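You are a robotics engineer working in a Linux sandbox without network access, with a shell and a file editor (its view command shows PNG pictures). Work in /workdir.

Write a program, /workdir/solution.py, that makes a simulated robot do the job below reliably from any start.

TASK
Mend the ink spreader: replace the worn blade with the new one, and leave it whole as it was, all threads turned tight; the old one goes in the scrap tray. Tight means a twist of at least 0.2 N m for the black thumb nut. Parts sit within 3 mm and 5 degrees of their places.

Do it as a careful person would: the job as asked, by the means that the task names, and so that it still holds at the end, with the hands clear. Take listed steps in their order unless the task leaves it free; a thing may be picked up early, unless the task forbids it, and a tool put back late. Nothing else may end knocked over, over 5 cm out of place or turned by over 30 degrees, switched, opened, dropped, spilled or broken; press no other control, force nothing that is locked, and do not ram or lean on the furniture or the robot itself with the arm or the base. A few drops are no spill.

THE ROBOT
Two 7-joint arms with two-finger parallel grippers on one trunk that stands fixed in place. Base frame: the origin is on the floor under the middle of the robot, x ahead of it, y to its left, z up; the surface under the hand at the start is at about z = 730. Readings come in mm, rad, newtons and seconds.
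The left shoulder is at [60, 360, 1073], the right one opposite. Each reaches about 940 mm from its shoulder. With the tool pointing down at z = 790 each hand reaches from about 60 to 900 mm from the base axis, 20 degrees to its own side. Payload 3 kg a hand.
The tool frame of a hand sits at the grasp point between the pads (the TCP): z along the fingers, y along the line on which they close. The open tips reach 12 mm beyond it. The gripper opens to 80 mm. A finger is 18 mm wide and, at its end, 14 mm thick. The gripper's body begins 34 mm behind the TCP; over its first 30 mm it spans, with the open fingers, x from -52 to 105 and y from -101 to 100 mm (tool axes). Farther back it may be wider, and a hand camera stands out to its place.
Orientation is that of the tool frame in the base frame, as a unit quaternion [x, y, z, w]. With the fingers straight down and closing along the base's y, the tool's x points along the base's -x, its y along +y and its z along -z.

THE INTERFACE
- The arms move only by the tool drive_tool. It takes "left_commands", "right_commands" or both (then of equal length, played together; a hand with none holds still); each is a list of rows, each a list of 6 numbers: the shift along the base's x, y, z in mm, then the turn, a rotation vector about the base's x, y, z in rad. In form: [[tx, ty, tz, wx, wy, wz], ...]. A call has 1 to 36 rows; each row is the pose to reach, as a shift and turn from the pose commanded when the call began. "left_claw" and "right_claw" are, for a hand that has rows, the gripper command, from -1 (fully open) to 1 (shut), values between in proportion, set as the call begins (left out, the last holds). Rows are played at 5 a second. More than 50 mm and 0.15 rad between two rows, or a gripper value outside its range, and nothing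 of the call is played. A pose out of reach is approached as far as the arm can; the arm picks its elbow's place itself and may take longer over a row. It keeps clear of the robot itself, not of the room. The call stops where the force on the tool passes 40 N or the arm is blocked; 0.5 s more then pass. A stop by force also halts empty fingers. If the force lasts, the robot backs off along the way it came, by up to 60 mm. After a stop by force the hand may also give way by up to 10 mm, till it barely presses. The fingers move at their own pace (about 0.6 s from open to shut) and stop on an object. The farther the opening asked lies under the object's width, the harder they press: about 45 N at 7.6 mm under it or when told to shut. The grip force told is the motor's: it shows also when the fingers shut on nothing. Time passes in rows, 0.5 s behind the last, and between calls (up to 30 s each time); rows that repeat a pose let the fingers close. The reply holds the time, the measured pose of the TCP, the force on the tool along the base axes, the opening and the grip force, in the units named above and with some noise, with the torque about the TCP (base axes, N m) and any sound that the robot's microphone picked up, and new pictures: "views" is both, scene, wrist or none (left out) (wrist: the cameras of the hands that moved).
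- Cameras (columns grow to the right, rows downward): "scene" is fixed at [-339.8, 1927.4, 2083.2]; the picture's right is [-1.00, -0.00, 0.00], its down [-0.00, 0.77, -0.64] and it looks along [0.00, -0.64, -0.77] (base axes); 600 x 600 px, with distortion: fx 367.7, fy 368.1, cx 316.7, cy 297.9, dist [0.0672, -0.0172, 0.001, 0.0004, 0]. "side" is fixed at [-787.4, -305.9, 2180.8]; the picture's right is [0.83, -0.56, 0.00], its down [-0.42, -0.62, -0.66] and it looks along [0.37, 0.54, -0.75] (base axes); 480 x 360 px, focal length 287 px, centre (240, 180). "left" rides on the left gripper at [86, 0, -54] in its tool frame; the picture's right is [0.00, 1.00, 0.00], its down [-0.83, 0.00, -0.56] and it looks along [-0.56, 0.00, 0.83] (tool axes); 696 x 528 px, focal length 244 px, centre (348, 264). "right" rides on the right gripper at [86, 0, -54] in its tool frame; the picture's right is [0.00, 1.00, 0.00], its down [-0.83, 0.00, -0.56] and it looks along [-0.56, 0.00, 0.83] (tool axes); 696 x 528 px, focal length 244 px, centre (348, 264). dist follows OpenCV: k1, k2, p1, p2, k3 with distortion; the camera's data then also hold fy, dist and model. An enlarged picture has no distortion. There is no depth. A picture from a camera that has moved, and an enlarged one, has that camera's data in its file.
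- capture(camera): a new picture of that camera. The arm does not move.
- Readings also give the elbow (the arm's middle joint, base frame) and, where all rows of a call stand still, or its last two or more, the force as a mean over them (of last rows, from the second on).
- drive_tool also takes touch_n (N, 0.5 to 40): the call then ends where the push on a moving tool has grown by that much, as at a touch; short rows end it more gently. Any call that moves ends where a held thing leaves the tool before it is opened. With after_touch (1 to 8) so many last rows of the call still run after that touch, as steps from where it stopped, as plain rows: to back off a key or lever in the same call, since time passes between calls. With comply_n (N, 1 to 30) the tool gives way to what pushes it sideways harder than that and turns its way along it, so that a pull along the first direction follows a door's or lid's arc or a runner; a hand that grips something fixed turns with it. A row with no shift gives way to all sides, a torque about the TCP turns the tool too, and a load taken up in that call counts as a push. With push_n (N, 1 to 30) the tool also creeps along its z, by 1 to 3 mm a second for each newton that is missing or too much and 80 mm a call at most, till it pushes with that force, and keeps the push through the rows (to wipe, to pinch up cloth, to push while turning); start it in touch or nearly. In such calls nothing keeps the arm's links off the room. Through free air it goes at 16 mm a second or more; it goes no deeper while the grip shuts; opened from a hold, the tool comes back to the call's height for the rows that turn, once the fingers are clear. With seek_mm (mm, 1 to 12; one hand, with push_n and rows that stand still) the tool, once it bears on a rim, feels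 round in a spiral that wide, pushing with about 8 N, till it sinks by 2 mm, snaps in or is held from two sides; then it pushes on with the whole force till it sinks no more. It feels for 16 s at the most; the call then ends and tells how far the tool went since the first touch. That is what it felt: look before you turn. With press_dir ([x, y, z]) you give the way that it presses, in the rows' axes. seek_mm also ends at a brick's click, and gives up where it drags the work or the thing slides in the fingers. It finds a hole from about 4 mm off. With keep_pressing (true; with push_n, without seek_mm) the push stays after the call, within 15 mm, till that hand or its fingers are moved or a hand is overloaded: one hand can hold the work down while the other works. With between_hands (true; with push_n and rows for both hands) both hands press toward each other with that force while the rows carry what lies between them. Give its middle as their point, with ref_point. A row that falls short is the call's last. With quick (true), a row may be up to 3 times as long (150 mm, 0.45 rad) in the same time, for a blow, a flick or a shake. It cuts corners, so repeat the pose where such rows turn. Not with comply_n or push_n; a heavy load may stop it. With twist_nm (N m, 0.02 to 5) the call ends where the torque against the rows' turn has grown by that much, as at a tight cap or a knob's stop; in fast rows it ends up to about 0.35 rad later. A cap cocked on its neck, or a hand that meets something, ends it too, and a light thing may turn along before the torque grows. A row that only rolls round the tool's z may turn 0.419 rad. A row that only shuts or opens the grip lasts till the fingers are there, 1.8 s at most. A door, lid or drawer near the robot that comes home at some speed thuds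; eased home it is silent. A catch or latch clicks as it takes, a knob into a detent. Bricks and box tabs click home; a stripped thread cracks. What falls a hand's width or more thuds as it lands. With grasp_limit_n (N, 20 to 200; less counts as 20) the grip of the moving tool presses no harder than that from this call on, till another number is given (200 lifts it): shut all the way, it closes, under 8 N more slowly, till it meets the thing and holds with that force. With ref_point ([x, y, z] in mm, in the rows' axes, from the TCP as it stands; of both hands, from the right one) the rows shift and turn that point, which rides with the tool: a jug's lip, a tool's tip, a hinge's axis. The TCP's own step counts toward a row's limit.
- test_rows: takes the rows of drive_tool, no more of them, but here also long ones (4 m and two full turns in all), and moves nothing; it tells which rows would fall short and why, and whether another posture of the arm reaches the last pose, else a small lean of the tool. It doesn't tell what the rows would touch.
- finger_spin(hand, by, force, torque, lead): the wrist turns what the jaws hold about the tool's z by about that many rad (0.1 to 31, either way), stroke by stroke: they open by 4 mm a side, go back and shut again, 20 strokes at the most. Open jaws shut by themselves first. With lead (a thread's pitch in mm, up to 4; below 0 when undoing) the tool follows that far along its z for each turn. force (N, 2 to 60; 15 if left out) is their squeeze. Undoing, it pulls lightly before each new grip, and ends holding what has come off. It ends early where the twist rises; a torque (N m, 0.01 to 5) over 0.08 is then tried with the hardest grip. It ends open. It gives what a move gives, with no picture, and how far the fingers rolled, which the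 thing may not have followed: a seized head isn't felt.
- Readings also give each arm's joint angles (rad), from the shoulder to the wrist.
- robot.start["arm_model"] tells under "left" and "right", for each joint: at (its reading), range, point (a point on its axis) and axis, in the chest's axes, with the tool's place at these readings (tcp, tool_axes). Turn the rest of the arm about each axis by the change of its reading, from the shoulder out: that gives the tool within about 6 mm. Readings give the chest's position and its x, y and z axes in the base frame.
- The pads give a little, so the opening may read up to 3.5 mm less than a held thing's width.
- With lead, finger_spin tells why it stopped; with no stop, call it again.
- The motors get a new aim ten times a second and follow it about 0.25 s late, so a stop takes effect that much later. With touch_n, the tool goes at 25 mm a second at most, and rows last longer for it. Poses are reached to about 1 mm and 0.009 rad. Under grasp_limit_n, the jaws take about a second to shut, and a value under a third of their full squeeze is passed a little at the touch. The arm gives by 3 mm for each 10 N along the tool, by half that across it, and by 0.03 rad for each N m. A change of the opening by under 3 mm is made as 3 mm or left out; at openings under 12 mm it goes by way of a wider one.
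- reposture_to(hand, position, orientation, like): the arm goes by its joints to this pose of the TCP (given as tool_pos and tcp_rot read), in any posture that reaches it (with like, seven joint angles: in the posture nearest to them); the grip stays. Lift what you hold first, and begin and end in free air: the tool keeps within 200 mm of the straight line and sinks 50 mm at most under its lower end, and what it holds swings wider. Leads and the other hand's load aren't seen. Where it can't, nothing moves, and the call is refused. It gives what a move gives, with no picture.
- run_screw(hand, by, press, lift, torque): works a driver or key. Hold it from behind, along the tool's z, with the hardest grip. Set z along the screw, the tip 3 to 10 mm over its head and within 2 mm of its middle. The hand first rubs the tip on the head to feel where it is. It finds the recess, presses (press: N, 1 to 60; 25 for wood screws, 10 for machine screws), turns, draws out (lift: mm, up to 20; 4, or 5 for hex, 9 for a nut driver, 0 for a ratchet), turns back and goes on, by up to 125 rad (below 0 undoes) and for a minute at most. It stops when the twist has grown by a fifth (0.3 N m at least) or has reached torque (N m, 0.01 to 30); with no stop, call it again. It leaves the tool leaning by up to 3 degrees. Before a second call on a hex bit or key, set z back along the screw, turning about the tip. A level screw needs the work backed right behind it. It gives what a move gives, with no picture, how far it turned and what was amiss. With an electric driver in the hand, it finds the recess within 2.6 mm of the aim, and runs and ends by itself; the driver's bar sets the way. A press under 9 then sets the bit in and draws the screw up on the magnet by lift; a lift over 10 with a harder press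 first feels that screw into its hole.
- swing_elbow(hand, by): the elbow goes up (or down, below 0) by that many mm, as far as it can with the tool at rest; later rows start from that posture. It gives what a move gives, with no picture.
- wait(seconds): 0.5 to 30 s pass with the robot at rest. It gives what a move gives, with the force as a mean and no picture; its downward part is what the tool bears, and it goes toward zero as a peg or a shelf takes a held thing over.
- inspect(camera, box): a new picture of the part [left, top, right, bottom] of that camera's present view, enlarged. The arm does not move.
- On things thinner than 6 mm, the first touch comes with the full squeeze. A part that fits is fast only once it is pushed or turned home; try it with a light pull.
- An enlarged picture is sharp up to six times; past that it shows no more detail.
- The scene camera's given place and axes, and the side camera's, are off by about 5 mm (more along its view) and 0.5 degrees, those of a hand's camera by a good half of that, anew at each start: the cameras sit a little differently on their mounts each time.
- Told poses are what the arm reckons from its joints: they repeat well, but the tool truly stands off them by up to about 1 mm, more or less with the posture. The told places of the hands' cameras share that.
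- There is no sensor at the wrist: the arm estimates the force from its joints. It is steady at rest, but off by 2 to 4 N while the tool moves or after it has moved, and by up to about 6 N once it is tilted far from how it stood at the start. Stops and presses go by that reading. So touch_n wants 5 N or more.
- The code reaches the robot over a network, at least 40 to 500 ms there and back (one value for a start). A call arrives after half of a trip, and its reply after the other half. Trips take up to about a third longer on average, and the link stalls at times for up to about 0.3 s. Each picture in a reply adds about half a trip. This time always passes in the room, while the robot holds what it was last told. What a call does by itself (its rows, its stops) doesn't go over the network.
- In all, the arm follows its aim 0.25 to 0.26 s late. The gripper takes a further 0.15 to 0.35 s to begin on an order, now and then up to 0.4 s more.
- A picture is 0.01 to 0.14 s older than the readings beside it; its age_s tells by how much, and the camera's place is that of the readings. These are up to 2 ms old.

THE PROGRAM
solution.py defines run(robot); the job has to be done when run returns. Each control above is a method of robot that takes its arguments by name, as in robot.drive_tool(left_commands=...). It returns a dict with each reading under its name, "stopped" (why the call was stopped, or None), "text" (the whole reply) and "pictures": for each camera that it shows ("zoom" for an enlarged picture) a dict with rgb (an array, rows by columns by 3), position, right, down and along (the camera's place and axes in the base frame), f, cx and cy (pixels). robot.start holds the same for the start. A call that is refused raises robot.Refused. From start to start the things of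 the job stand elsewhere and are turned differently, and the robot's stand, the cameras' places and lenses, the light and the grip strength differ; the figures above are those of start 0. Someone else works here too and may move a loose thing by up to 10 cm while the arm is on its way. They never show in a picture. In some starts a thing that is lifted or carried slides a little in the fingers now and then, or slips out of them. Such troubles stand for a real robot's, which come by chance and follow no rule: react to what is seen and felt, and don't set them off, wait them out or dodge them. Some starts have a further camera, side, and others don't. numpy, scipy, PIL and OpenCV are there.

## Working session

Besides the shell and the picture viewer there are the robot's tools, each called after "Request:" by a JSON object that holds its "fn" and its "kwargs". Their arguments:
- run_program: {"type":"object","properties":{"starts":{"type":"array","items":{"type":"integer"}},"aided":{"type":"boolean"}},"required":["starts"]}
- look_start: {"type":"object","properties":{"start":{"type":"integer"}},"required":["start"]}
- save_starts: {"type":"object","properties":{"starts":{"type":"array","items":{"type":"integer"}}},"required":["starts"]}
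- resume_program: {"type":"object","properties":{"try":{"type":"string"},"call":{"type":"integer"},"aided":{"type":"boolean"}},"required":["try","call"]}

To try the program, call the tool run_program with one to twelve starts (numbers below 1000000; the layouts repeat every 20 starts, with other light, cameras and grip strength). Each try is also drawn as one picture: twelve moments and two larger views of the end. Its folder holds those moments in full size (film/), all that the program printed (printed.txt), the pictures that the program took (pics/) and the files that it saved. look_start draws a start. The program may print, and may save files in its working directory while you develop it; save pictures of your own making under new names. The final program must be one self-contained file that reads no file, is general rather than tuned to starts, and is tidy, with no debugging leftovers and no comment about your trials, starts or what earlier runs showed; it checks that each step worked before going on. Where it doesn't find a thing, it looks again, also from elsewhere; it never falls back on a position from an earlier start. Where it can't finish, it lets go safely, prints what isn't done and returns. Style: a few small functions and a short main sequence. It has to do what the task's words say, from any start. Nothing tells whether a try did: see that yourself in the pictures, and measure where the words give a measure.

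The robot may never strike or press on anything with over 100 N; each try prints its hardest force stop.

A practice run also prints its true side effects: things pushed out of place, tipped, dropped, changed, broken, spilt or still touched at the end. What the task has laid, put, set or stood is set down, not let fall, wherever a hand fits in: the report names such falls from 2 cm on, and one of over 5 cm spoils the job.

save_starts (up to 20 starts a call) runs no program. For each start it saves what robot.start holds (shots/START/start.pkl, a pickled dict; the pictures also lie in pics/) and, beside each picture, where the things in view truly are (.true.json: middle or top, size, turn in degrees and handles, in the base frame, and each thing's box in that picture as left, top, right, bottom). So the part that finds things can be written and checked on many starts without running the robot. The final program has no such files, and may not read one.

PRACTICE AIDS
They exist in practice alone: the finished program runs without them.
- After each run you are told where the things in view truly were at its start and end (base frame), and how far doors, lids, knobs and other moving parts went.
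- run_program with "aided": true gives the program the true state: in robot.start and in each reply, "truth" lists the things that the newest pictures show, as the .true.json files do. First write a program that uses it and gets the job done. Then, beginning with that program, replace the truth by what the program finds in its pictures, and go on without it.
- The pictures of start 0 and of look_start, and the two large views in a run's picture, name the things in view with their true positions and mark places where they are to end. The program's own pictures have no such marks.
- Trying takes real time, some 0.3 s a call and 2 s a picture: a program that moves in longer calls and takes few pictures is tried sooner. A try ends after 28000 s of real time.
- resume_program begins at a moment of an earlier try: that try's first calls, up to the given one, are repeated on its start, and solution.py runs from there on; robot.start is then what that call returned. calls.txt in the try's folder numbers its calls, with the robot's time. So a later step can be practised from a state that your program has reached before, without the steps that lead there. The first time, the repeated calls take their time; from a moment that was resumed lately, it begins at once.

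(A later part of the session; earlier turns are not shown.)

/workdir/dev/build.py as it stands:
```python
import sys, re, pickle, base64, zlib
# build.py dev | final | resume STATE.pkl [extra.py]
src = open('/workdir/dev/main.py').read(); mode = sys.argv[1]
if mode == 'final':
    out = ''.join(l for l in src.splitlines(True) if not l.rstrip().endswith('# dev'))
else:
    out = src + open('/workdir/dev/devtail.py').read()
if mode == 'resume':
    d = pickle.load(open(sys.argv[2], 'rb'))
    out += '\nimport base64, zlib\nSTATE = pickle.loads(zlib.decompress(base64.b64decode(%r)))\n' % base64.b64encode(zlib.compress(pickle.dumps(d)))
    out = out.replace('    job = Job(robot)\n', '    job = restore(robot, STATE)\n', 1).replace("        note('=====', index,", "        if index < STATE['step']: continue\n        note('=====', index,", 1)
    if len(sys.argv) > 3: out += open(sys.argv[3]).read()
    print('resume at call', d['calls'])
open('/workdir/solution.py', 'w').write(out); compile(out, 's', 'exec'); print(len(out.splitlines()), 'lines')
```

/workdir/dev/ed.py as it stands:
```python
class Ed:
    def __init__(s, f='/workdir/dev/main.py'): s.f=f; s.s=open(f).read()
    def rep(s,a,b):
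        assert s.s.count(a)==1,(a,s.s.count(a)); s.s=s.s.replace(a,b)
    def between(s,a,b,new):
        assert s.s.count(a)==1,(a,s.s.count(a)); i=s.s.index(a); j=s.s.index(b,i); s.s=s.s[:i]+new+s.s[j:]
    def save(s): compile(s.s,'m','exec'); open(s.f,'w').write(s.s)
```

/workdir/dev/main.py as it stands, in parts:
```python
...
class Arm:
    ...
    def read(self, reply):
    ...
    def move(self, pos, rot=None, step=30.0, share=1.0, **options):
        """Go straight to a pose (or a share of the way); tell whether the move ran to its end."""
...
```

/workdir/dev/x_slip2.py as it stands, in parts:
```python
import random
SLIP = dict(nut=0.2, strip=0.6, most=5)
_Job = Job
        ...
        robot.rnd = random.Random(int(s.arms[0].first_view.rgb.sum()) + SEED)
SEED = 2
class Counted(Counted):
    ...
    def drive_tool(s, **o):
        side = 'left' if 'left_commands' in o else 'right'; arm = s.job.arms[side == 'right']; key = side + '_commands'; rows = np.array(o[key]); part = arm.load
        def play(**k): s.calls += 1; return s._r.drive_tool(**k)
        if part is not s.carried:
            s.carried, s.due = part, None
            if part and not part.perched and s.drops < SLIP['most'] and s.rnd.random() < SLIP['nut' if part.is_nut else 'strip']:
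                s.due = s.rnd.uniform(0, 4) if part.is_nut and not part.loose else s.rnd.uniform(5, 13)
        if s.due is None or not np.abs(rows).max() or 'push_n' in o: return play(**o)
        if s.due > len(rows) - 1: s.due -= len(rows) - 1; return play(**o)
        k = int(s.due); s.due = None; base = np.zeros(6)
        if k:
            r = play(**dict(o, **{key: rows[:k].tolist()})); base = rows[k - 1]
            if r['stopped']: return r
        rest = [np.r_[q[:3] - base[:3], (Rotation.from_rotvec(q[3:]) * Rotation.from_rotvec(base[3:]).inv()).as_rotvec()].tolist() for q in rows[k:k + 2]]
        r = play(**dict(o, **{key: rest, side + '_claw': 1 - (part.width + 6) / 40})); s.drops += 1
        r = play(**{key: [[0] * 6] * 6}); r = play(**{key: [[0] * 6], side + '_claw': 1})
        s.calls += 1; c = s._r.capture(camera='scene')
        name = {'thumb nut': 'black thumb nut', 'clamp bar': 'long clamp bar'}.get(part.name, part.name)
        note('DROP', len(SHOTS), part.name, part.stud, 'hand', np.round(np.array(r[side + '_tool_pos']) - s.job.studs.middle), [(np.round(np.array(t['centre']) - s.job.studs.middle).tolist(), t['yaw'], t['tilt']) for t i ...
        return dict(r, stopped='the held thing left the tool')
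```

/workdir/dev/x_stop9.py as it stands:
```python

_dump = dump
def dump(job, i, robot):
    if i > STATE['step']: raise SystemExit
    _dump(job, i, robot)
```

Request:
{"fn": "resume_program", "kwargs": {"try": "037_start8", "call": 348}}

```text
start 8: the program ran to its end; ended at 879 s after 146 calls; force stops 0; side effects: none; picture: runs/039_start8/film.png
truly, at the start (base frame, mm): new blade middle [605.0, -324.0, 734.0], turned 164.0 degrees; long clamp bar middle [631.0, -110.0, 768.0], turned -90.0 degrees; black thumb nut middle [631.0, -45.0, 780.0], turned -90.0 degrees; black thumb nut middle [631.0, -110.0, 780.0], turned -90.0 degrees; black thumb nut middle [631.0, -175.0, 780.0], turned -90.0 degrees; worn blade middle [618.0, -110.0, 758.0], turned -90.0 degrees; blade scrap top [578.0, 159.0, 734.0], turned -85.0 degrees; scrap tray middle [578.0, 159.0, 742.0], turned -85.0 degrees; squeegee handle middle [665.0, -110.0, 760.0], turned -90.0 degrees; drop block middle [600.0, 340.0, 742.0], turned -100.0 degrees; red lock middle [495.0, 390.0, 740.0], turned -75.0 degrees; red thumb nut middle [530.0, -685.0, 737.0], turned -90.0 degrees; red thumb nut middle [595.0, -685.0, 737.0], turned -90.0 degrees
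truly, at the end (base frame, mm): new blade middle [605.0, -324.0, 734.0], turned 164.0 degrees; long clamp bar middle [537.0, -109.0, 735.0], turned -92.0 degrees; black thumb nut middle [481.0, -19.0, 737.0], turned -94.0 degrees; black thumb nut middle [483.0, -108.0, 737.0], turned -91.0 degrees; black thumb nut middle [479.0, -200.0, 737.0], turned -96.0 degrees; worn blade middle [577.0, 158.0, 738.0], turned -175.0 degrees; blade scrap top [578.0, 158.0, 734.0], turned -85.0 degrees; scrap tray middle [578.0, 158.0, 742.0], turned -85.0 degrees; drop block middle [600.0, 340.0, 742.0], turned -100.0 degrees; letter t block middle [705.0, 345.0, 742.0], turned 80.0 degrees; red lock middle [495.0, 390.0, 740.0], turned -75.0 degrees; squeegee handle middle [665.0, -110.0, 760.0], turned -90.0 degrees; letter r block middle [495.0, 500.0, 742.0], turned -165.0 degrees; squeegee leaflet middle [918.0, -71.0, 863.0], turned -97.0 degrees; red thumb nut middle [530.0, -685.0, 737.0], turned -90.0 degrees; red thumb nut middle [595.0, -685.0, 737.0], turned -90.0 degrees
retry: scrap_worn_blade the hand does not hold the worn blade
retry: scrap_worn_blade the hand does not hold the worn blade
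None
```

Request:
{"fn": "resume_program", "kwargs": {"try": "037_start8", "call": 391}}

```text
start 8: the program ran to its end; ended at 846 s after 81 calls; force stops 0; side effects: none; picture: runs/040_start8/film.png
truly, at the start (base frame, mm): new blade middle [605.0, -324.0, 734.0], turned 164.0 degrees; long clamp bar middle [631.0, -110.0, 768.0], turned -90.0 degrees; black thumb nut middle [631.0, -45.0, 780.0], turned -90.0 degrees; black thumb nut middle [631.0, -110.0, 780.0], turned -90.0 degrees; black thumb nut middle [631.0, -175.0, 780.0], turned -90.0 degrees; worn blade middle [618.0, -110.0, 758.0], turned -90.0 degrees; blade scrap top [578.0, 159.0, 734.0], turned -85.0 degrees; scrap tray middle [578.0, 159.0, 742.0], turned -85.0 degrees; squeegee handle middle [665.0, -110.0, 760.0], turned -90.0 degrees; drop block middle [600.0, 340.0, 742.0], turned -100.0 degrees; red lock middle [495.0, 390.0, 740.0], turned -75.0 degrees; red thumb nut middle [530.0, -685.0, 737.0], turned -90.0 degrees; red thumb nut middle [595.0, -685.0, 737.0], turned -90.0 degrees
truly, at the end (base frame, mm): new blade middle [605.0, -324.0, 734.0], turned 164.0 degrees; long clamp bar middle [544.0, -109.0, 735.0], turned -90.0 degrees; black thumb nut middle [481.0, -19.0, 737.0], turned -94.0 degrees; black thumb nut middle [483.0, -108.0, 737.0], turned -91.0 degrees; black thumb nut middle [479.0, -200.0, 737.0], turned -96.0 degrees; worn blade middle [578.0, 158.0, 738.0], turned -175.0 degrees; blade scrap top [579.0, 158.0, 734.0], turned -85.0 degrees; scrap tray middle [579.0, 158.0, 742.0], turned -85.0 degrees; drop block middle [600.0, 340.0, 742.0], turned -100.0 degrees; letter t block middle [705.0, 345.0, 742.0], turned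 80.0 degrees; red lock middle [495.0, 390.0, 740.0], turned -75.0 degrees; squeegee handle middle [664.0, -110.0, 760.0], turned -90.0 degrees; letter r block middle [495.0, 500.0, 742.0], turned -165.0 degrees; squeegee leaflet middle [918.0, -71.0, 863.0], turned -97.0 degrees; red thumb nut middle [530.0, -685.0, 737.0], turned -90.0 degrees; red thumb nut middle [595.0, -685.0, 737.0], turned -90.0 degrees
retry: scrap_worn_blade the hand does not hold the worn blade
None
```

```bash
cd /workdir; for r in 039 040; do grep -v "oblong\|ends\|found  $\|match" runs/${r}_start8/log.txt | cut -c1-200; echo; done
```

```text
   strip 66 worn blade Row(middle=array([ 618., -110.,  786.]), along=array([-0.01,  1.  ,  0.02])) 0.75 [np.float32(0.5617647), np.float32(0.56819904)]
   found  perched
    settle 7 [0.19 0.2  0.3 ] [0.09 0.16 0.13]
  at grip l t 686.6 [604.6 -86.1 779.8] yaw -89.7 w 64.0 0.0 F [-2.4 -0.9 -0.5] Tz 0.07 q [ 0.3  0.5  1.5 -0.6]  
  gripped l t 688.2 [604.8 -86.  780.1] yaw -89.7 w 0.0 35.7 F [-1.3 -0.9 -0.8] Tz 0.02 q [ 0.3  0.5  1.5 -0.6]  
TROUBLE the hand does not hold the worn blade
   strip 73 worn blade Row(middle=array([ 597.5, -108.6,  757. ]), along=array([ 0.02,  1.  , -0.03])) 1.13 [np.float32(1.0), np.float32(0.9916365)]
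  rake r t 729.8 [ 579.2 -109.8  765. ] yaw 0.1 w 0.0 35.8 F [0.7 0.1 2.1] Tz 0.05 q [-0.   0.4  2.1  0.8] stopped in row 14 (right hand): TOUCH 
  raked r t 747.5 [ 520.2 -109.4  817.3] yaw 0.1 w 0.0 36.6 F [-0.5  0.4 -0.4] Tz 0.06 q [-0.   0.5  2.3  0.8]  
   strip 75 worn blade Row(middle=array([ 597.5, -109.1,  757. ]), along=array([ 0.02,  1.  , -0.03])) 1.06 [np.float32(0.9906957), np.float32(0.9846141)]
   found  perched
   measure worn blade [-0.17 -0.77  2.44] [-1.73  0.02  0.25] 0.05
    settle 7 [-0.13 -0.39  0.1 ] [-0.06 -0.16  0.07]
  at grip l t 786.6 [ 585.3 -134.3  766.4] yaw -89.7 w 63.7 0.0 F [-1.2 -0.3 -0.8] Tz 0.05 q [ 0.5  0.3  1.4 -0.6] stopped in row 18 (left hand): TOUCH 
  gripped l t 788.3 [ 585.3 -135.   770.9] yaw -90.2 w 16.2 46.8 F [-0.7  1.5  7.4] Tz -0.12 q [ 0.5  0.3  1.4 -0.6]  
  SHORT of [ 585.3 -135.   868.1] False [0.457, 0.799, 0.374, 1.484, -0.314, 0.897, -0.649]
   l t 790.6 [ 584.2 -133.9  863.3] yaw -89.8 w 8.1 46.9 F [-1.7 -0.9 -3.4] Tz -0.02 q [ 0.5  0.4  1.5 -0.6]  
  on edge l t 805.1 [527.7 287.5 790.5] yaw 0.0 w 8.1 46.6 F [-1.5 -0.1 -0.8] Tz 0.1 q [0.1 0.  2.5 0.2] stopped in row 6 (left hand): TOUCH 
TROUBLE the hand does not hold the worn blade
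   strip 82 worn blade Row(middle=array([503.5, 241. , 738.1]), along=array([ 1.  , -0.01,  0.02])) 0.76 [np.float32(0.0), np.float32(0.0)]
   measure worn blade [ 0.6   0.49 -0.01] [0.   0.08 0.01] 0.04
    settle 7 [ 0.71  0.71 -0.2 ] [-0.   -0.01  0.08]
  at grip l t 851.9 [504.5 254.9 745.7] yaw -180.5 w 63.8 0.0 F [-2.8 -0.6  1.8] Tz 0.09 q [ 0.1  0.1  2.5 -2.7]  
   measure worn blade [0.03 0.29 0.  ] [-0.   -0.01  0.  ] 0.01
  gripped l t 857.6 [504.4 254.9 745.6] yaw -180.5 w 49.5 47.1 F [-1.4 -0.8  2. ] Tz 0.12 q [ 0.1  0.1  2.5 -2.7]  
  lifted l t 860.1 [504.5 254.7 775.1] yaw -180.5 w 49.5 47.1 F [-2.  -0.5 -2.6] Tz 0.04 q [ 0.   0.1  2.5 -2.8]  
  in tray l t 873.5 [577.5 157.8 749.8] yaw 5.0 w 49.5 47.2 F [-1.   0.1 -1.4] Tz 0.01 q [ 0.7 -0.3  2.1  0.2] stopped in row 20 (left hand): TOUCH 
   walls [1. 1.]

   strip 66 worn blade Row(middle=array([ 600.5, -110.5,  767. ]), along=array([ 0.02,  1.  , -0.03])) 0.71 [np.float32(1.0), np.float32(1.0)]
   found  perched
    settle 2 [ 0.06 -0.21  0.  ] [-0.03 -0.07 -0.06]
  at grip l t 757.8 [ 587.9 -134.5  766.8] yaw -90.8 w 64.0 0.1 F [-2.   1.1 -0.1] Tz 0.06 q [ 0.4  0.5  1.4 -0.6] stopped in row 22 (left hand): TOUCH 
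  gripped l t 759.4 [ 588.  -134.4  766.9] yaw -90.8 w 8.7 47.3 F [-2.7  0.9  2.5] Tz 0.19 q [ 0.4  0.5  1.4 -0.6]  
  on edge l t 777.0 [527.3 287.9 768.9] yaw -0.0 w 8.7 47.1 F [-1.3 -0.8 -0.1] Tz 0.15 q [-0.1  0.2  2.4  0.4] stopped in row 15 (left hand): TOUCH 
TROUBLE the hand does not hold the worn blade
   strip 73 worn blade Row(middle=array([501.5, 244. , 738.1]), along=array([1.  , 0.01, 0.05])) 0.76 [np.float32(0.0), np.float32(0.0)]
   measure worn blade [1.5  0.46 0.01] [ 0.   -0.6  -0.01] 0.06
    settle 2 [-0.21 -0.16  0.  ] [-0.11 -0.1  -0.2 ]
  at grip l t 819.1 [502.9 257.7 745.3] yaw -179.9 w 64.0 0.1 F [-1.  -0.9 -1. ] Tz 0.05 q [-0.1  0.2  2.5 -2.5]  
   measure worn blade [-0.02 -0.12 -0.01] [-0.   -0.01  0.01] 0.03
  gripped l t 824.8 [502.9 257.6 745.4] yaw -179.9 w 49.5 47.2 F [-1.2 -0.9 -1. ] Tz 0.22 q [-0.1  0.2  2.5 -2.5]  
  lifted l t 827.2 [502.3 257.7 774.9] yaw -179.9 w 49.5 47.1 F [-1.6 -0.8 -2.5] Tz 0.09 q [-0.2  0.3  2.5 -2.6]  
  in tray l t 840.4 [577.7 158.5 749.5] yaw 5.3 w 49.5 46.9 F [-1.9  0.1 -0.4] Tz 0.0 q [ 0.5 -0.1  2.1  0.4] stopped in row 20 (left hand): TOUCH 
   walls [1. 1.]
```

```bash
cd /workdir/dev; python3 - <<'E'
from ed import Ed
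e = Ed()
e.rep("shift * place.along - strip.width / 2 * place.left", "shift * place.along + strip.width / 2 * place.left")
e.rep("arm.move(arm.pos + 45 * place.left, step=5, touch_n=10)", "arm.move(arm.pos - 45 * place.left, step=5, touch_n=10)")
e.save()
E
cd ..; python3 - <<'E'
s = open('dev/x_slip2.py').read()
s = s.replace("SLIP = dict(nut=0.2, strip=0.6, most=5)", "SLIP = dict(nut=0.0, strip=0.9, most=2)").replace("SEED = 2", "SEED = 3").replace("if part and not part.perched and", "if part and part.name == 'worn blade' and not part.loose and").replace("s.rnd.uniform(5, 13)", "s.rnd.uniform(7, 14)")
s += '''
_dump = dump
def dump(job, i, robot):
    if i > 7: raise SystemExit
    _dump(job, i, robot)
'''
open('dev/x_slip3.py', 'w').write(s)
E
cp dev/main.py dev/main_v7.py; python3 dev/build.py dev; cat dev/x_slip3.py >> solution.py
```

```text
1093 lines
```

Request:
{"fn": "run_program", "kwargs": {"starts": [9,10,11,13,14,15,16,17], "aided": true}}

```text
start 9: the program ran to its end; ended at 695 s after 378 calls; force stops 0; side effects: none; picture: runs/041_start9/film.png
truly, at the start (base frame, mm): new blade middle [501.0, -271.0, 734.0], turned -168.0 degrees; long clamp bar middle [581.0, -60.0, 768.0], turned -90.0 degrees; black thumb nut middle [581.0, 5.0, 780.0], turned -90.0 degrees; black thumb nut middle [581.0, -60.0, 780.0], turned -90.0 degrees; black thumb nut middle [581.0, -125.0, 780.0], turned -90.0 degrees; worn blade middle [568.0, -60.0, 758.0], turned -90.0 degrees; blade scrap top [628.0, 189.0, 734.0], turned -97.0 degrees; scrap tray middle [628.0, 189.0, 742.0], turned -97.0 degrees; drop block middle [550.0, 390.0, 742.0], turned -100.0 degrees; squeegee leaflet middle [791.0, -162.0, 863.0], turned -87.0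 degrees; letter t block middle [655.0, 395.0, 742.0], turned 80.0 degrees; red lock middle [445.0, 440.0, 740.0], turned -75.0 degrees; squeegee handle middle [615.0, -60.0, 760.0], turned -90.0 degrees
truly, at the end (base frame, mm): new blade middle [501.0, -271.0, 734.0], turned -168.0 degrees; long clamp bar middle [492.0, -58.0, 735.0], turned -88.0 degrees; black thumb nut middle [430.0, 31.0, 737.0], turned -3.0 degrees; black thumb nut middle [431.0, -59.0, 737.0], turned -94.0 degrees; black thumb nut middle [431.0, -152.0, 737.0], turned -92.0 degrees; worn blade middle [629.0, 188.0, 738.0], turned -7.0 degrees; blade scrap top [628.0, 189.0, 734.0], turned -97.0 degrees; scrap tray middle [628.0, 189.0, 742.0], turned -97.0 degrees; letter t block middle [655.0, 395.0, 742.0], turned 80.0 degrees; drop block middle [550.0, 390.0, 742.0], turned -100.0 degrees; squeegee handle middle [615.0, -59.0, 760.0], turned -90.0 degrees; red lock middle [445.0, 440.0, 740.0], turned -75.0 degrees; red thumb nut middle [480.0, -635.0, 737.0], turned -90.0 degrees; red thumb nut middle [545.0, -635.0, 737.0], turned -90.0 degrees; squeegee leaflet middle [791.0, -162.0, 863.0], turned -87.0 degrees; letter r block middle [445.0, 550.0, 742.0], turned -165.0 degrees
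retry: scrap_worn_blade the worn blade slipped out of the hand
retry: scrap_worn_blade the hand does not hold the worn blade

start 10: the program ran to its end; ended at 851 s after 444 calls; force stops 0; side effects: none; picture: runs/041_start10/film.png
truly, at the start (base frame, mm): new blade middle [467.0, 20.0, 734.0], turned 86.0 degrees; long clamp bar middle [581.0, -10.0, 768.0], turned -90.0 degrees; black thumb nut middle [581.0, 55.0, 780.0], turned -90.0 degrees; black thumb nut middle [581.0, -10.0, 780.0], turned -90.0 degrees; black thumb nut middle [581.0, -75.0, 780.0], turned -90.0 degrees; worn blade middle [568.0, -10.0, 758.0], turned -90.0 degrees; blade scrap top [629.0, 277.0, 734.0], turned -102.0 degrees; squeegee handle middle [615.0, -10.0, 760.0], turned -90.0 degrees; squeegee leaflet middle [868.0, -101.0, 863.0], turned -98.0 degrees; scrap tray middle [629.0, 277.0, 742.0], turned -102.0 degrees; drop block middle [550.0, 440.0, 742.0], turned -100.0 degrees; red lock middle [445.0, 490.0, 740.0], turned -75.0 degrees; letter t block middle [655.0, 445.0, 742.0], turned 80.0 degrees
truly, at the end (base frame, mm): new blade middle [463.0, 19.0, 734.0], turned 88.0 degrees; long clamp bar middle [494.0, -169.0, 735.0], turned 180.0 degrees; black thumb nut middle [398.0, -10.0, 737.0], turned -93.0 degrees; black thumb nut middle [414.0, -100.0, 737.0], turned -95.0 degrees; worn blade middle [628.0, 278.0, 738.0], turned -12.0 degrees; blade scrap top [629.0, 277.0, 734.0], turned -102.0 degrees; scrap tray middle [629.0, 277.0, 742.0], turned -102.0 degrees; drop block middle [550.0, 440.0, 742.0], turned -100.0 degrees; letter t block middle [655.0, 445.0, 742.0], turned 80.0 degrees; red lock middle [445.0, 490.0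, 740.0], turned -75.0 degrees; squeegee handle middle [615.0, -11.0, 760.0], turned -90.0 degrees; red thumb nut middle [480.0, -585.0, 737.0], turned -90.0 degrees; red thumb nut middle [545.0, -585.0, 737.0], turned -90.0 degrees; letter r block middle [445.0, 600.0, 742.0], turned -165.0 degrees; corner guide middle [495.0, -660.0, 738.0], turned 4.0 degrees; corner guide middle [577.0, -660.0, 738.0], turned -85.0 degrees
retry: scrap_worn_blade the worn blade slipped out of the hand
retry: scrap_worn_blade the worn blade slipped out of the hand
retry: scrap_worn_blade something is in the way of the worn blade
retry: scrap_worn_blade the hand does not hold the worn blade

start 11: the program ran to its end; ended at 783 s after 416 calls; force stops 0; side effects: none; picture: runs/041_start11/film.png
truly, at the start (base frame, mm): new blade middle [653.0, -199.0, 734.0], turned 116.0 degrees; long clamp bar middle [681.0, 40.0, 768.0], turned -90.0 degrees; black thumb nut middle [681.0, 105.0, 780.0], turned -90.0 degrees; black thumb nut middle [681.0, 40.0, 780.0], turned -90.0 degrees; black thumb nut middle [681.0, -25.0, 780.0], turned -90.0 degrees; worn blade middle [668.0, 40.0, 758.0], turned -90.0 degrees; blade scrap top [704.0, 320.0, 734.0], turned -82.0 degrees; scrap tray middle [704.0, 320.0, 742.0], turned -82.0 degrees; squeegee handle middle [715.0, 40.0, 760.0], turned -90.0 degrees; drop block middle [650.0, 490.0, 742.0], turned -100.0 degrees; red lock middle [545.0, 540.0, 740.0], turned -75.0 degrees; letter t block middle [755.0, 495.0, 742.0], turned 80.0 degrees; red thumb nut middle [580.0, -535.0, 737.0], turned -90.0 degrees; red thumb nut middle [645.0, -535.0, 737.0], turned -90.0 degrees; letter r block middle [545.0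, 650.0, 742.0], turned -165.0 degrees
truly, at the end (base frame, mm): new blade middle [653.0, -199.0, 734.0], turned 116.0 degrees; long clamp bar middle [578.0, 41.0, 735.0], turned -88.0 degrees; black thumb nut middle [532.0, 132.0, 737.0], turned -3.0 degrees; black thumb nut middle [533.0, 42.0, 737.0], turned -3.0 degrees; black thumb nut middle [530.0, -51.0, 737.0], turned -95.0 degrees; worn blade middle [704.0, 318.0, 738.0], turned 9.0 degrees; blade scrap top [704.0, 319.0, 734.0], turned -82.0 degrees; scrap tray middle [704.0, 319.0, 742.0], turned -82.0 degrees; drop block middle [650.0, 490.0, 742.0], turned -100.0 degrees; letter t block middle [755.0, 495.0, 742.0], turned 80.0 degrees; red lock middle [545.0, 540.0, 740.0], turned -75.0 degrees; squeegee handle middle [714.0, 41.0, 760.0], turned -90.0 degrees; red thumb nut middle [580.0, -535.0, 737.0], turned -90.0 degrees; letter r block middle [545.0, 650.0, 742.0], turned -165.0 degrees; squeegee leaflet middle [984.0, 43.0, 863.0], turned -86.0 degrees; red thumb nut middle [645.0, -535.0, 737.0], turned -90.0 degrees
retry: scrap_worn_blade the worn blade slipped out of the hand
retry: scrap_worn_blade the hand does not hold the worn blade

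start 13: the program ran to its end; ended at 1718 s after 849 calls; force stops 0; side effects: blade worn was dropped, not set down; picture: runs/041_start13/film.png
truly, at the start (base frame, mm): new blade middle [565.0, -302.0, 734.0], turned 82.0 degrees; long clamp bar middle [581.0, -60.0, 768.0], turned -90.0 degrees; black thumb nut middle [581.0, 5.0, 780.0], turned -90.0 degrees; black thumb nut middle [581.0, -60.0, 780.0], turned -90.0 degrees; black thumb nut middle [581.0, -125.0, 780.0], turned -90.0 degrees; worn blade middle [568.0, -60.0, 758.0], turned -90.0 degrees; blade scrap top [570.0, 204.0, 734.0], turned -98.0 degrees; scrap tray middle [570.0, 204.0, 742.0], turned -98.0 degrees; squeegee handle middle [615.0, -60.0, 760.0], turned -90.0 degrees; drop block middle [550.0, 390.0, 742.0], turned -100.0 degrees; letter t block middle [655.0, 395.0, 742.0], turned 80.0 degrees; squeegee leaflet middle [864.0, -15.0, 863.0], turned -78.0 degrees
truly, at the end (base frame, mm): new blade middle [565.0, -302.0, 734.0], turned 82.0 degrees; long clamp bar middle [479.0, -60.0, 735.0], turned -82.0 degrees; black thumb nut middle [430.0, 32.0, 737.0], turned -17.0 degrees; black thumb nut middle [432.0, -60.0, 737.0], turned -111.0 degrees; black thumb nut middle [430.0, -125.0, 738.0], turned -107.0 degrees; worn blade middle [430.0, -215.0, 763.0], turned -86.0 degrees; blade scrap top [570.0, 204.0, 734.0], turned -98.0 degrees; red lock middle [445.0, 440.0, 740.0], turned -75.0 degrees; letter r block middle [445.0, 550.0, 742.0], turned -165.0 degrees; drop block middle [550.0, 390.0, 742.0], turned -100.0 degrees; red thumb nut middle [480.0, -635.0, 737.0], turned -90.0 degrees; letter n block middle [440.0, 670.0, 742.0], turned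 -82.0 degrees; letter t block middle [655.0, 395.0, 742.0], turned 80.0 degrees; red thumb nut middle [545.0, -635.0, 737.0], turned -90.0 degrees; scrap tray middle [570.0, 204.0, 742.0], turned -98.0 degrees; corner guide middle [495.0, -710.0, 738.0], turned 4.0 degrees
retry: scrap_worn_blade the worn blade slipped out of the hand
retry: scrap_worn_blade a place is out of reach
retry: scrap_worn_blade the worn blade is not to be seen
retry: scrap_worn_blade the worn blade is not to be seen
retry: scrap_worn_blade the worn blade is not to be seen
retry: scrap_worn_blade the worn blade is not to be seen
retry: scrap_worn_blade the worn blade is not to be seen
retry: scrap_worn_blade the worn blade is not to be seen
Stopped while putting the worn blade in the scrap tray: the worn blade is not to be seen. Not done: putting the worn blade in the scrap tray; fitting the new blade; fitting the clamp bar; screwing nut 1 on; screwing nut 3 on; screwing nut 2 on

start 14: the program ran to its end; ended at 1258 s after 735 calls; force stops 0; side effects: none; picture: runs/041_start14/film.png
truly, at the start (base frame, mm): new blade middle [604.0, -5.0, 734.0], turned 107.0 degrees; long clamp bar middle [731.0, 90.0, 768.0], turned -90.0 degrees; black thumb nut middle [731.0, 155.0, 780.0], turned -90.0 degrees; black thumb nut middle [731.0, 90.0, 780.0], turned -90.0 degrees; black thumb nut middle [731.0, 25.0, 780.0], turned -90.0 degrees; worn blade middle [718.0, 90.0, 758.0], turned -90.0 degrees; blade scrap top [715.0, 334.0, 734.0], turned -80.0 degrees; squeegee handle middle [765.0, 90.0, 760.0], turned -90.0 degrees; red thumb nut middle [630.0, -485.0, 737.0], turned -90.0 degrees; red thumb nut middle [695.0, -485.0, 737.0], turned -90.0 degrees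; scrap tray middle [715.0, 334.0, 742.0], turned -80.0 degrees
truly, at the end (base frame, mm): new blade middle [590.0, -8.0, 734.0], turned 117.0 degrees; long clamp bar middle [608.0, 139.0, 735.0], turned -91.0 degrees; black thumb nut middle [580.0, 180.0, 737.0], turned -3.0 degrees; black thumb nut middle [528.0, 89.0, 737.0], turned -3.0 degrees; black thumb nut middle [532.0, -1.0, 737.0], turned -2.0 degrees; worn blade middle [645.0, 137.0, 734.0], turned -92.0 degrees; blade scrap top [715.0, 334.0, 734.0], turned -80.0 degrees; red thumb nut middle [630.0, -485.0, 737.0], turned -90.0 degrees; red lock middle [595.0, 590.0, 740.0], turned -75.0 degrees; corner guide middle [645.0, -560.0, 738.0], turned 4.0 degrees; red thumb nut middle [695.0, -485.0, 737.0], turned -90.0 degrees; drop block middle [700.0, 540.0, 742.0], turned -100.0 degrees; scrap tray middle [715.0, 334.0, 742.0], turned -80.0 degrees; letter r block middle [595.0, 700.0, 742.0], turned -165.0 degrees; corner guide middle [727.0, -560.0, 738.0], turned -85.0 degrees
retry: scrap_worn_blade the worn blade slipped out of the hand
retry: scrap_worn_blade the hand does not hold the worn blade
retry: scrap_worn_blade something is in the way of the worn blade
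retry: scrap_worn_blade something is in the way of the worn blade
retry: scrap_worn_blade something is in the way of the worn blade
retry: scrap_worn_blade something is in the way of the worn blade
retry: scrap_worn_blade something is in the way of the worn blade
retry: scrap_worn_blade something is in the way of the worn blade
Stopped while putting the worn blade in the scrap tray: something is in the way of the worn blade. Not done: putting the worn blade in the scrap tray; fitting the new blade; fitting the clamp bar; screwing nut 1 on; screwing nut 3 on; screwing nut 2 on

start 15: the program ran to its end; ended at 671 s after 354 calls; force stops 0; side effects: none; picture: runs/041_start15/film.png
truly, at the start (base frame, mm): new blade middle [670.0, -246.0, 734.0], turned 1.0 degrees; long clamp bar middle [731.0, -10.0, 768.0], turned -90.0 degrees; black thumb nut middle [731.0, 55.0, 780.0], turned -90.0 degrees; black thumb nut middle [731.0, -10.0, 780.0], turned -90.0 degrees; black thumb nut middle [731.0, -75.0, 780.0], turned -90.0 degrees; worn blade middle [718.0, -10.0, 758.0], turned -90.0 degrees; blade scrap top [764.0, 280.0, 734.0], turned -67.0 degrees; red thumb nut middle [630.0, -585.0, 737.0], turned -90.0 degrees; red thumb nut middle [695.0, -585.0, 737.0], turned -90.0 degrees; scrap tray middle [764.0, 280.0, 742.0], turned -67.0 degrees; squeegee handle middle [765.0, -10.0, 760.0], turned -90.0 degrees; short clamp bar middle [830.0, -585.0, 735.0], turned 1.0 degrees
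truly, at the end (base frame, mm): new blade middle [670.0, -246.0, 734.0], turned 1.0 degrees; long clamp bar middle [643.0, -10.0, 735.0], turned -90.0 degrees; black thumb nut middle [581.0, 81.0, 737.0], turned -4.0 degrees; black thumb nut middle [582.0, -11.0, 737.0], turned -93.0 degrees; black thumb nut middle [582.0, -101.0, 737.0], turned -94.0 degrees; worn blade middle [763.0, 280.0, 738.0], turned 23.0 degrees; blade scrap top [765.0, 280.0, 734.0], turned -68.0 degrees; scrap tray middle [765.0, 280.0, 742.0], turned -68.0 degrees; letter t block middle [805.0, 445.0, 742.0], turned 80.0 degrees; drop block middle [700.0, 440.0, 742.0], turned -100.0 degrees; red lock middle [595.0, 490.0, 740.0], turned -75.0 degrees; squeegee handle middle [765.0, -9.0, 760.0], turned -90.0 degrees; letter r block middle [595.0, 600.0, 742.0], turned -165.0 degrees; red thumb nut middle [630.0, -585.0, 737.0], turned -90.0 degrees; squeegee leaflet middle [1002.0, -71.0, 863.0], turned -95.0 degrees; red thumb nut middle [695.0, -585.0, 737.0], turned -90.0 degrees
retry: scrap_worn_blade the worn blade slipped out of the hand
retry: scrap_worn_blade the worn blade slipped out of the hand

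start 16: the program ran to its end; ended at 1168 s after 662 calls; force stops 0; side effects: none; picture: runs/041_start16/film.png
truly, at the start (base frame, mm): new blade middle [560.0, -214.0, 734.0], turned -161.0 degrees; long clamp bar middle [581.0, 40.0, 768.0], turned -90.0 degrees; black thumb nut middle [581.0, 105.0, 780.0], turned -90.0 degrees; black thumb nut middle [581.0, 40.0, 780.0], turned -90.0 degrees; black thumb nut middle [581.0, -25.0, 780.0], turned -90.0 degrees; worn blade middle [568.0, 40.0, 758.0], turned -90.0 degrees; blade scrap top [535.0, 291.0, 734.0], turned -111.0 degrees; scrap tray middle [535.0, 291.0, 742.0], turned -111.0 degrees; drop block middle [550.0, 490.0, 742.0], turned -100.0 degrees; squeegee handle middle [615.0, 40.0, 760.0], turned -90.0 degrees; letter t block middle [655.0, 495.0, 742.0], turned 80.0 degrees; red lock middle [445.0, 540.0, 740.0], turned -75.0 degrees; squeegee leaflet middle [905.0, 12.0, 863.0], turned -93.0 degrees
truly, at the end (base frame, mm): new blade middle [560.0, -214.0, 734.0], turned -161.0 degrees; long clamp bar middle [493.0, 39.0, 735.0], turned -89.0 degrees; black thumb nut middle [432.0, 131.0, 737.0], turned -4.0 degrees; black thumb nut middle [433.0, 39.0, 737.0], turned 157.0 degrees; black thumb nut middle [431.0, -51.0, 737.0], turned -94.0 degrees; worn blade middle [529.0, 118.0, 745.0], turned -90.0 degrees; blade scrap top [536.0, 292.0, 734.0], turned -111.0 degrees; red lock middle [445.0, 540.0, 740.0], turned -75.0 degrees; red thumb nut middle [480.0, -535.0, 737.0], turned -90.0 degrees; drop block middle [550.0, 490.0, 742.0], turned -100.0 degrees; red thumb nut middle [545.0, -535.0, 737.0], turned -90.0 degrees; scrap tray middle [536.0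, 292.0, 742.0], turned -111.0 degrees; corner guide middle [495.0, -610.0, 738.0], turned 4.0 degrees; letter r block middle [445.0, 650.0, 742.0], turned -165.0 degrees; corner guide middle [577.0, -610.0, 738.0], turned -85.0 degrees; letter t block middle [655.0, 495.0, 742.0], turned 80.0 degrees
retry: scrap_worn_blade the worn blade slipped out of the hand
retry: scrap_worn_blade the worn blade slipped out of the hand
retry: scrap_worn_blade something is in the way of the worn blade
retry: scrap_worn_blade something is in the way of the worn blade
retry: scrap_worn_blade something is in the way of the worn blade
retry: scrap_worn_blade something is in the way of the worn blade
retry: scrap_worn_blade something is in the way of the worn blade
retry: scrap_worn_blade something is in the way of the worn blade
Stopped while putting the worn blade in the scrap tray: something is in the way of the worn blade. Not done: putting the worn blade in the scrap tray; fitting the new blade; fitting the clamp bar; screwing nut 1 on; screwing nut 3 on; screwing nut 2 on

start 17: the program ran to its end; ended at 676 s after 342 calls; force stops 0; side effects: none; picture: runs/041_start17/film.png
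truly, at the start (base frame, mm): new blade middle [586.0, -224.0, 734.0], turned 174.0 degrees; long clamp bar middle [631.0, -60.0, 768.0], turned -90.0 degrees; black thumb nut middle [631.0, 5.0, 780.0], turned -90.0 degrees; black thumb nut middle [631.0, -60.0, 780.0], turned -90.0 degrees; black thumb nut middle [631.0, -125.0, 780.0], turned -90.0 degrees; worn blade middle [618.0, -60.0, 758.0], turned -90.0 degrees; blade scrap top [565.0, 141.0, 734.0], turned -89.0 degrees; scrap tray middle [565.0, 141.0, 742.0], turned -89.0 degrees; squeegee handle middle [665.0, -60.0, 760.0], turned -90.0 degrees; drop block middle [600.0, 390.0, 742.0], turned -100.0 degrees; red thumb nut middle [595.0, -635.0, 737.0], turned -90.0 degrees; red thumb nut middle [530.0, -635.0, 737.0], turned -90.0 degrees; letter t block middle [705.0, 395.0, 742.0], turned 80.0 degrees; red lock middle [495.0, 440.0, 740.0], turned -75.0 degrees; short clamp bar middle [730.0, -635.0, 735.0], turned 1.0 degrees; squeegee leaflet middle [847.0, -131.0, 863.0], turned -87.0 degrees
truly, at the end (base frame, mm): new blade middle [586.0, -224.0, 734.0], turned 174.0 degrees; long clamp bar middle [544.0, -296.0, 735.0], turned 180.0 degrees; black thumb nut middle [479.0, 31.0, 737.0], turned -3.0 degrees; black thumb nut middle [515.0, -59.0, 737.0], turned -94.0 degrees; black thumb nut middle [480.0, -140.0, 737.0], turned -94.0 degrees; worn blade middle [563.0, 141.0, 738.0], turned 0.0 degrees; blade scrap top [564.0, 141.0, 734.0], turned -89.0 degrees; scrap tray middle [564.0, 141.0, 742.0], turned -89.0 degrees; squeegee handle middle [665.0, -59.0, 760.0], turned -90.0 degrees; drop block middle [600.0, 390.0, 742.0], turned -100.0 degrees; letter t block middle [705.0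, 395.0, 742.0], turned 80.0 degrees; red lock middle [495.0, 440.0, 740.0], turned -75.0 degrees; red thumb nut middle [530.0, -635.0, 737.0], turned -90.0 degrees; squeegee leaflet middle [847.0, -131.0, 863.0], turned -87.0 degrees; red thumb nut middle [595.0, -635.0, 737.0], turned -90.0 degrees; letter r block middle [495.0, 550.0, 742.0], turned -165.0 degrees
retry: scrap_worn_blade the worn blade slipped out of the hand
retry: scrap_worn_blade the worn blade slipped out of the hand
```

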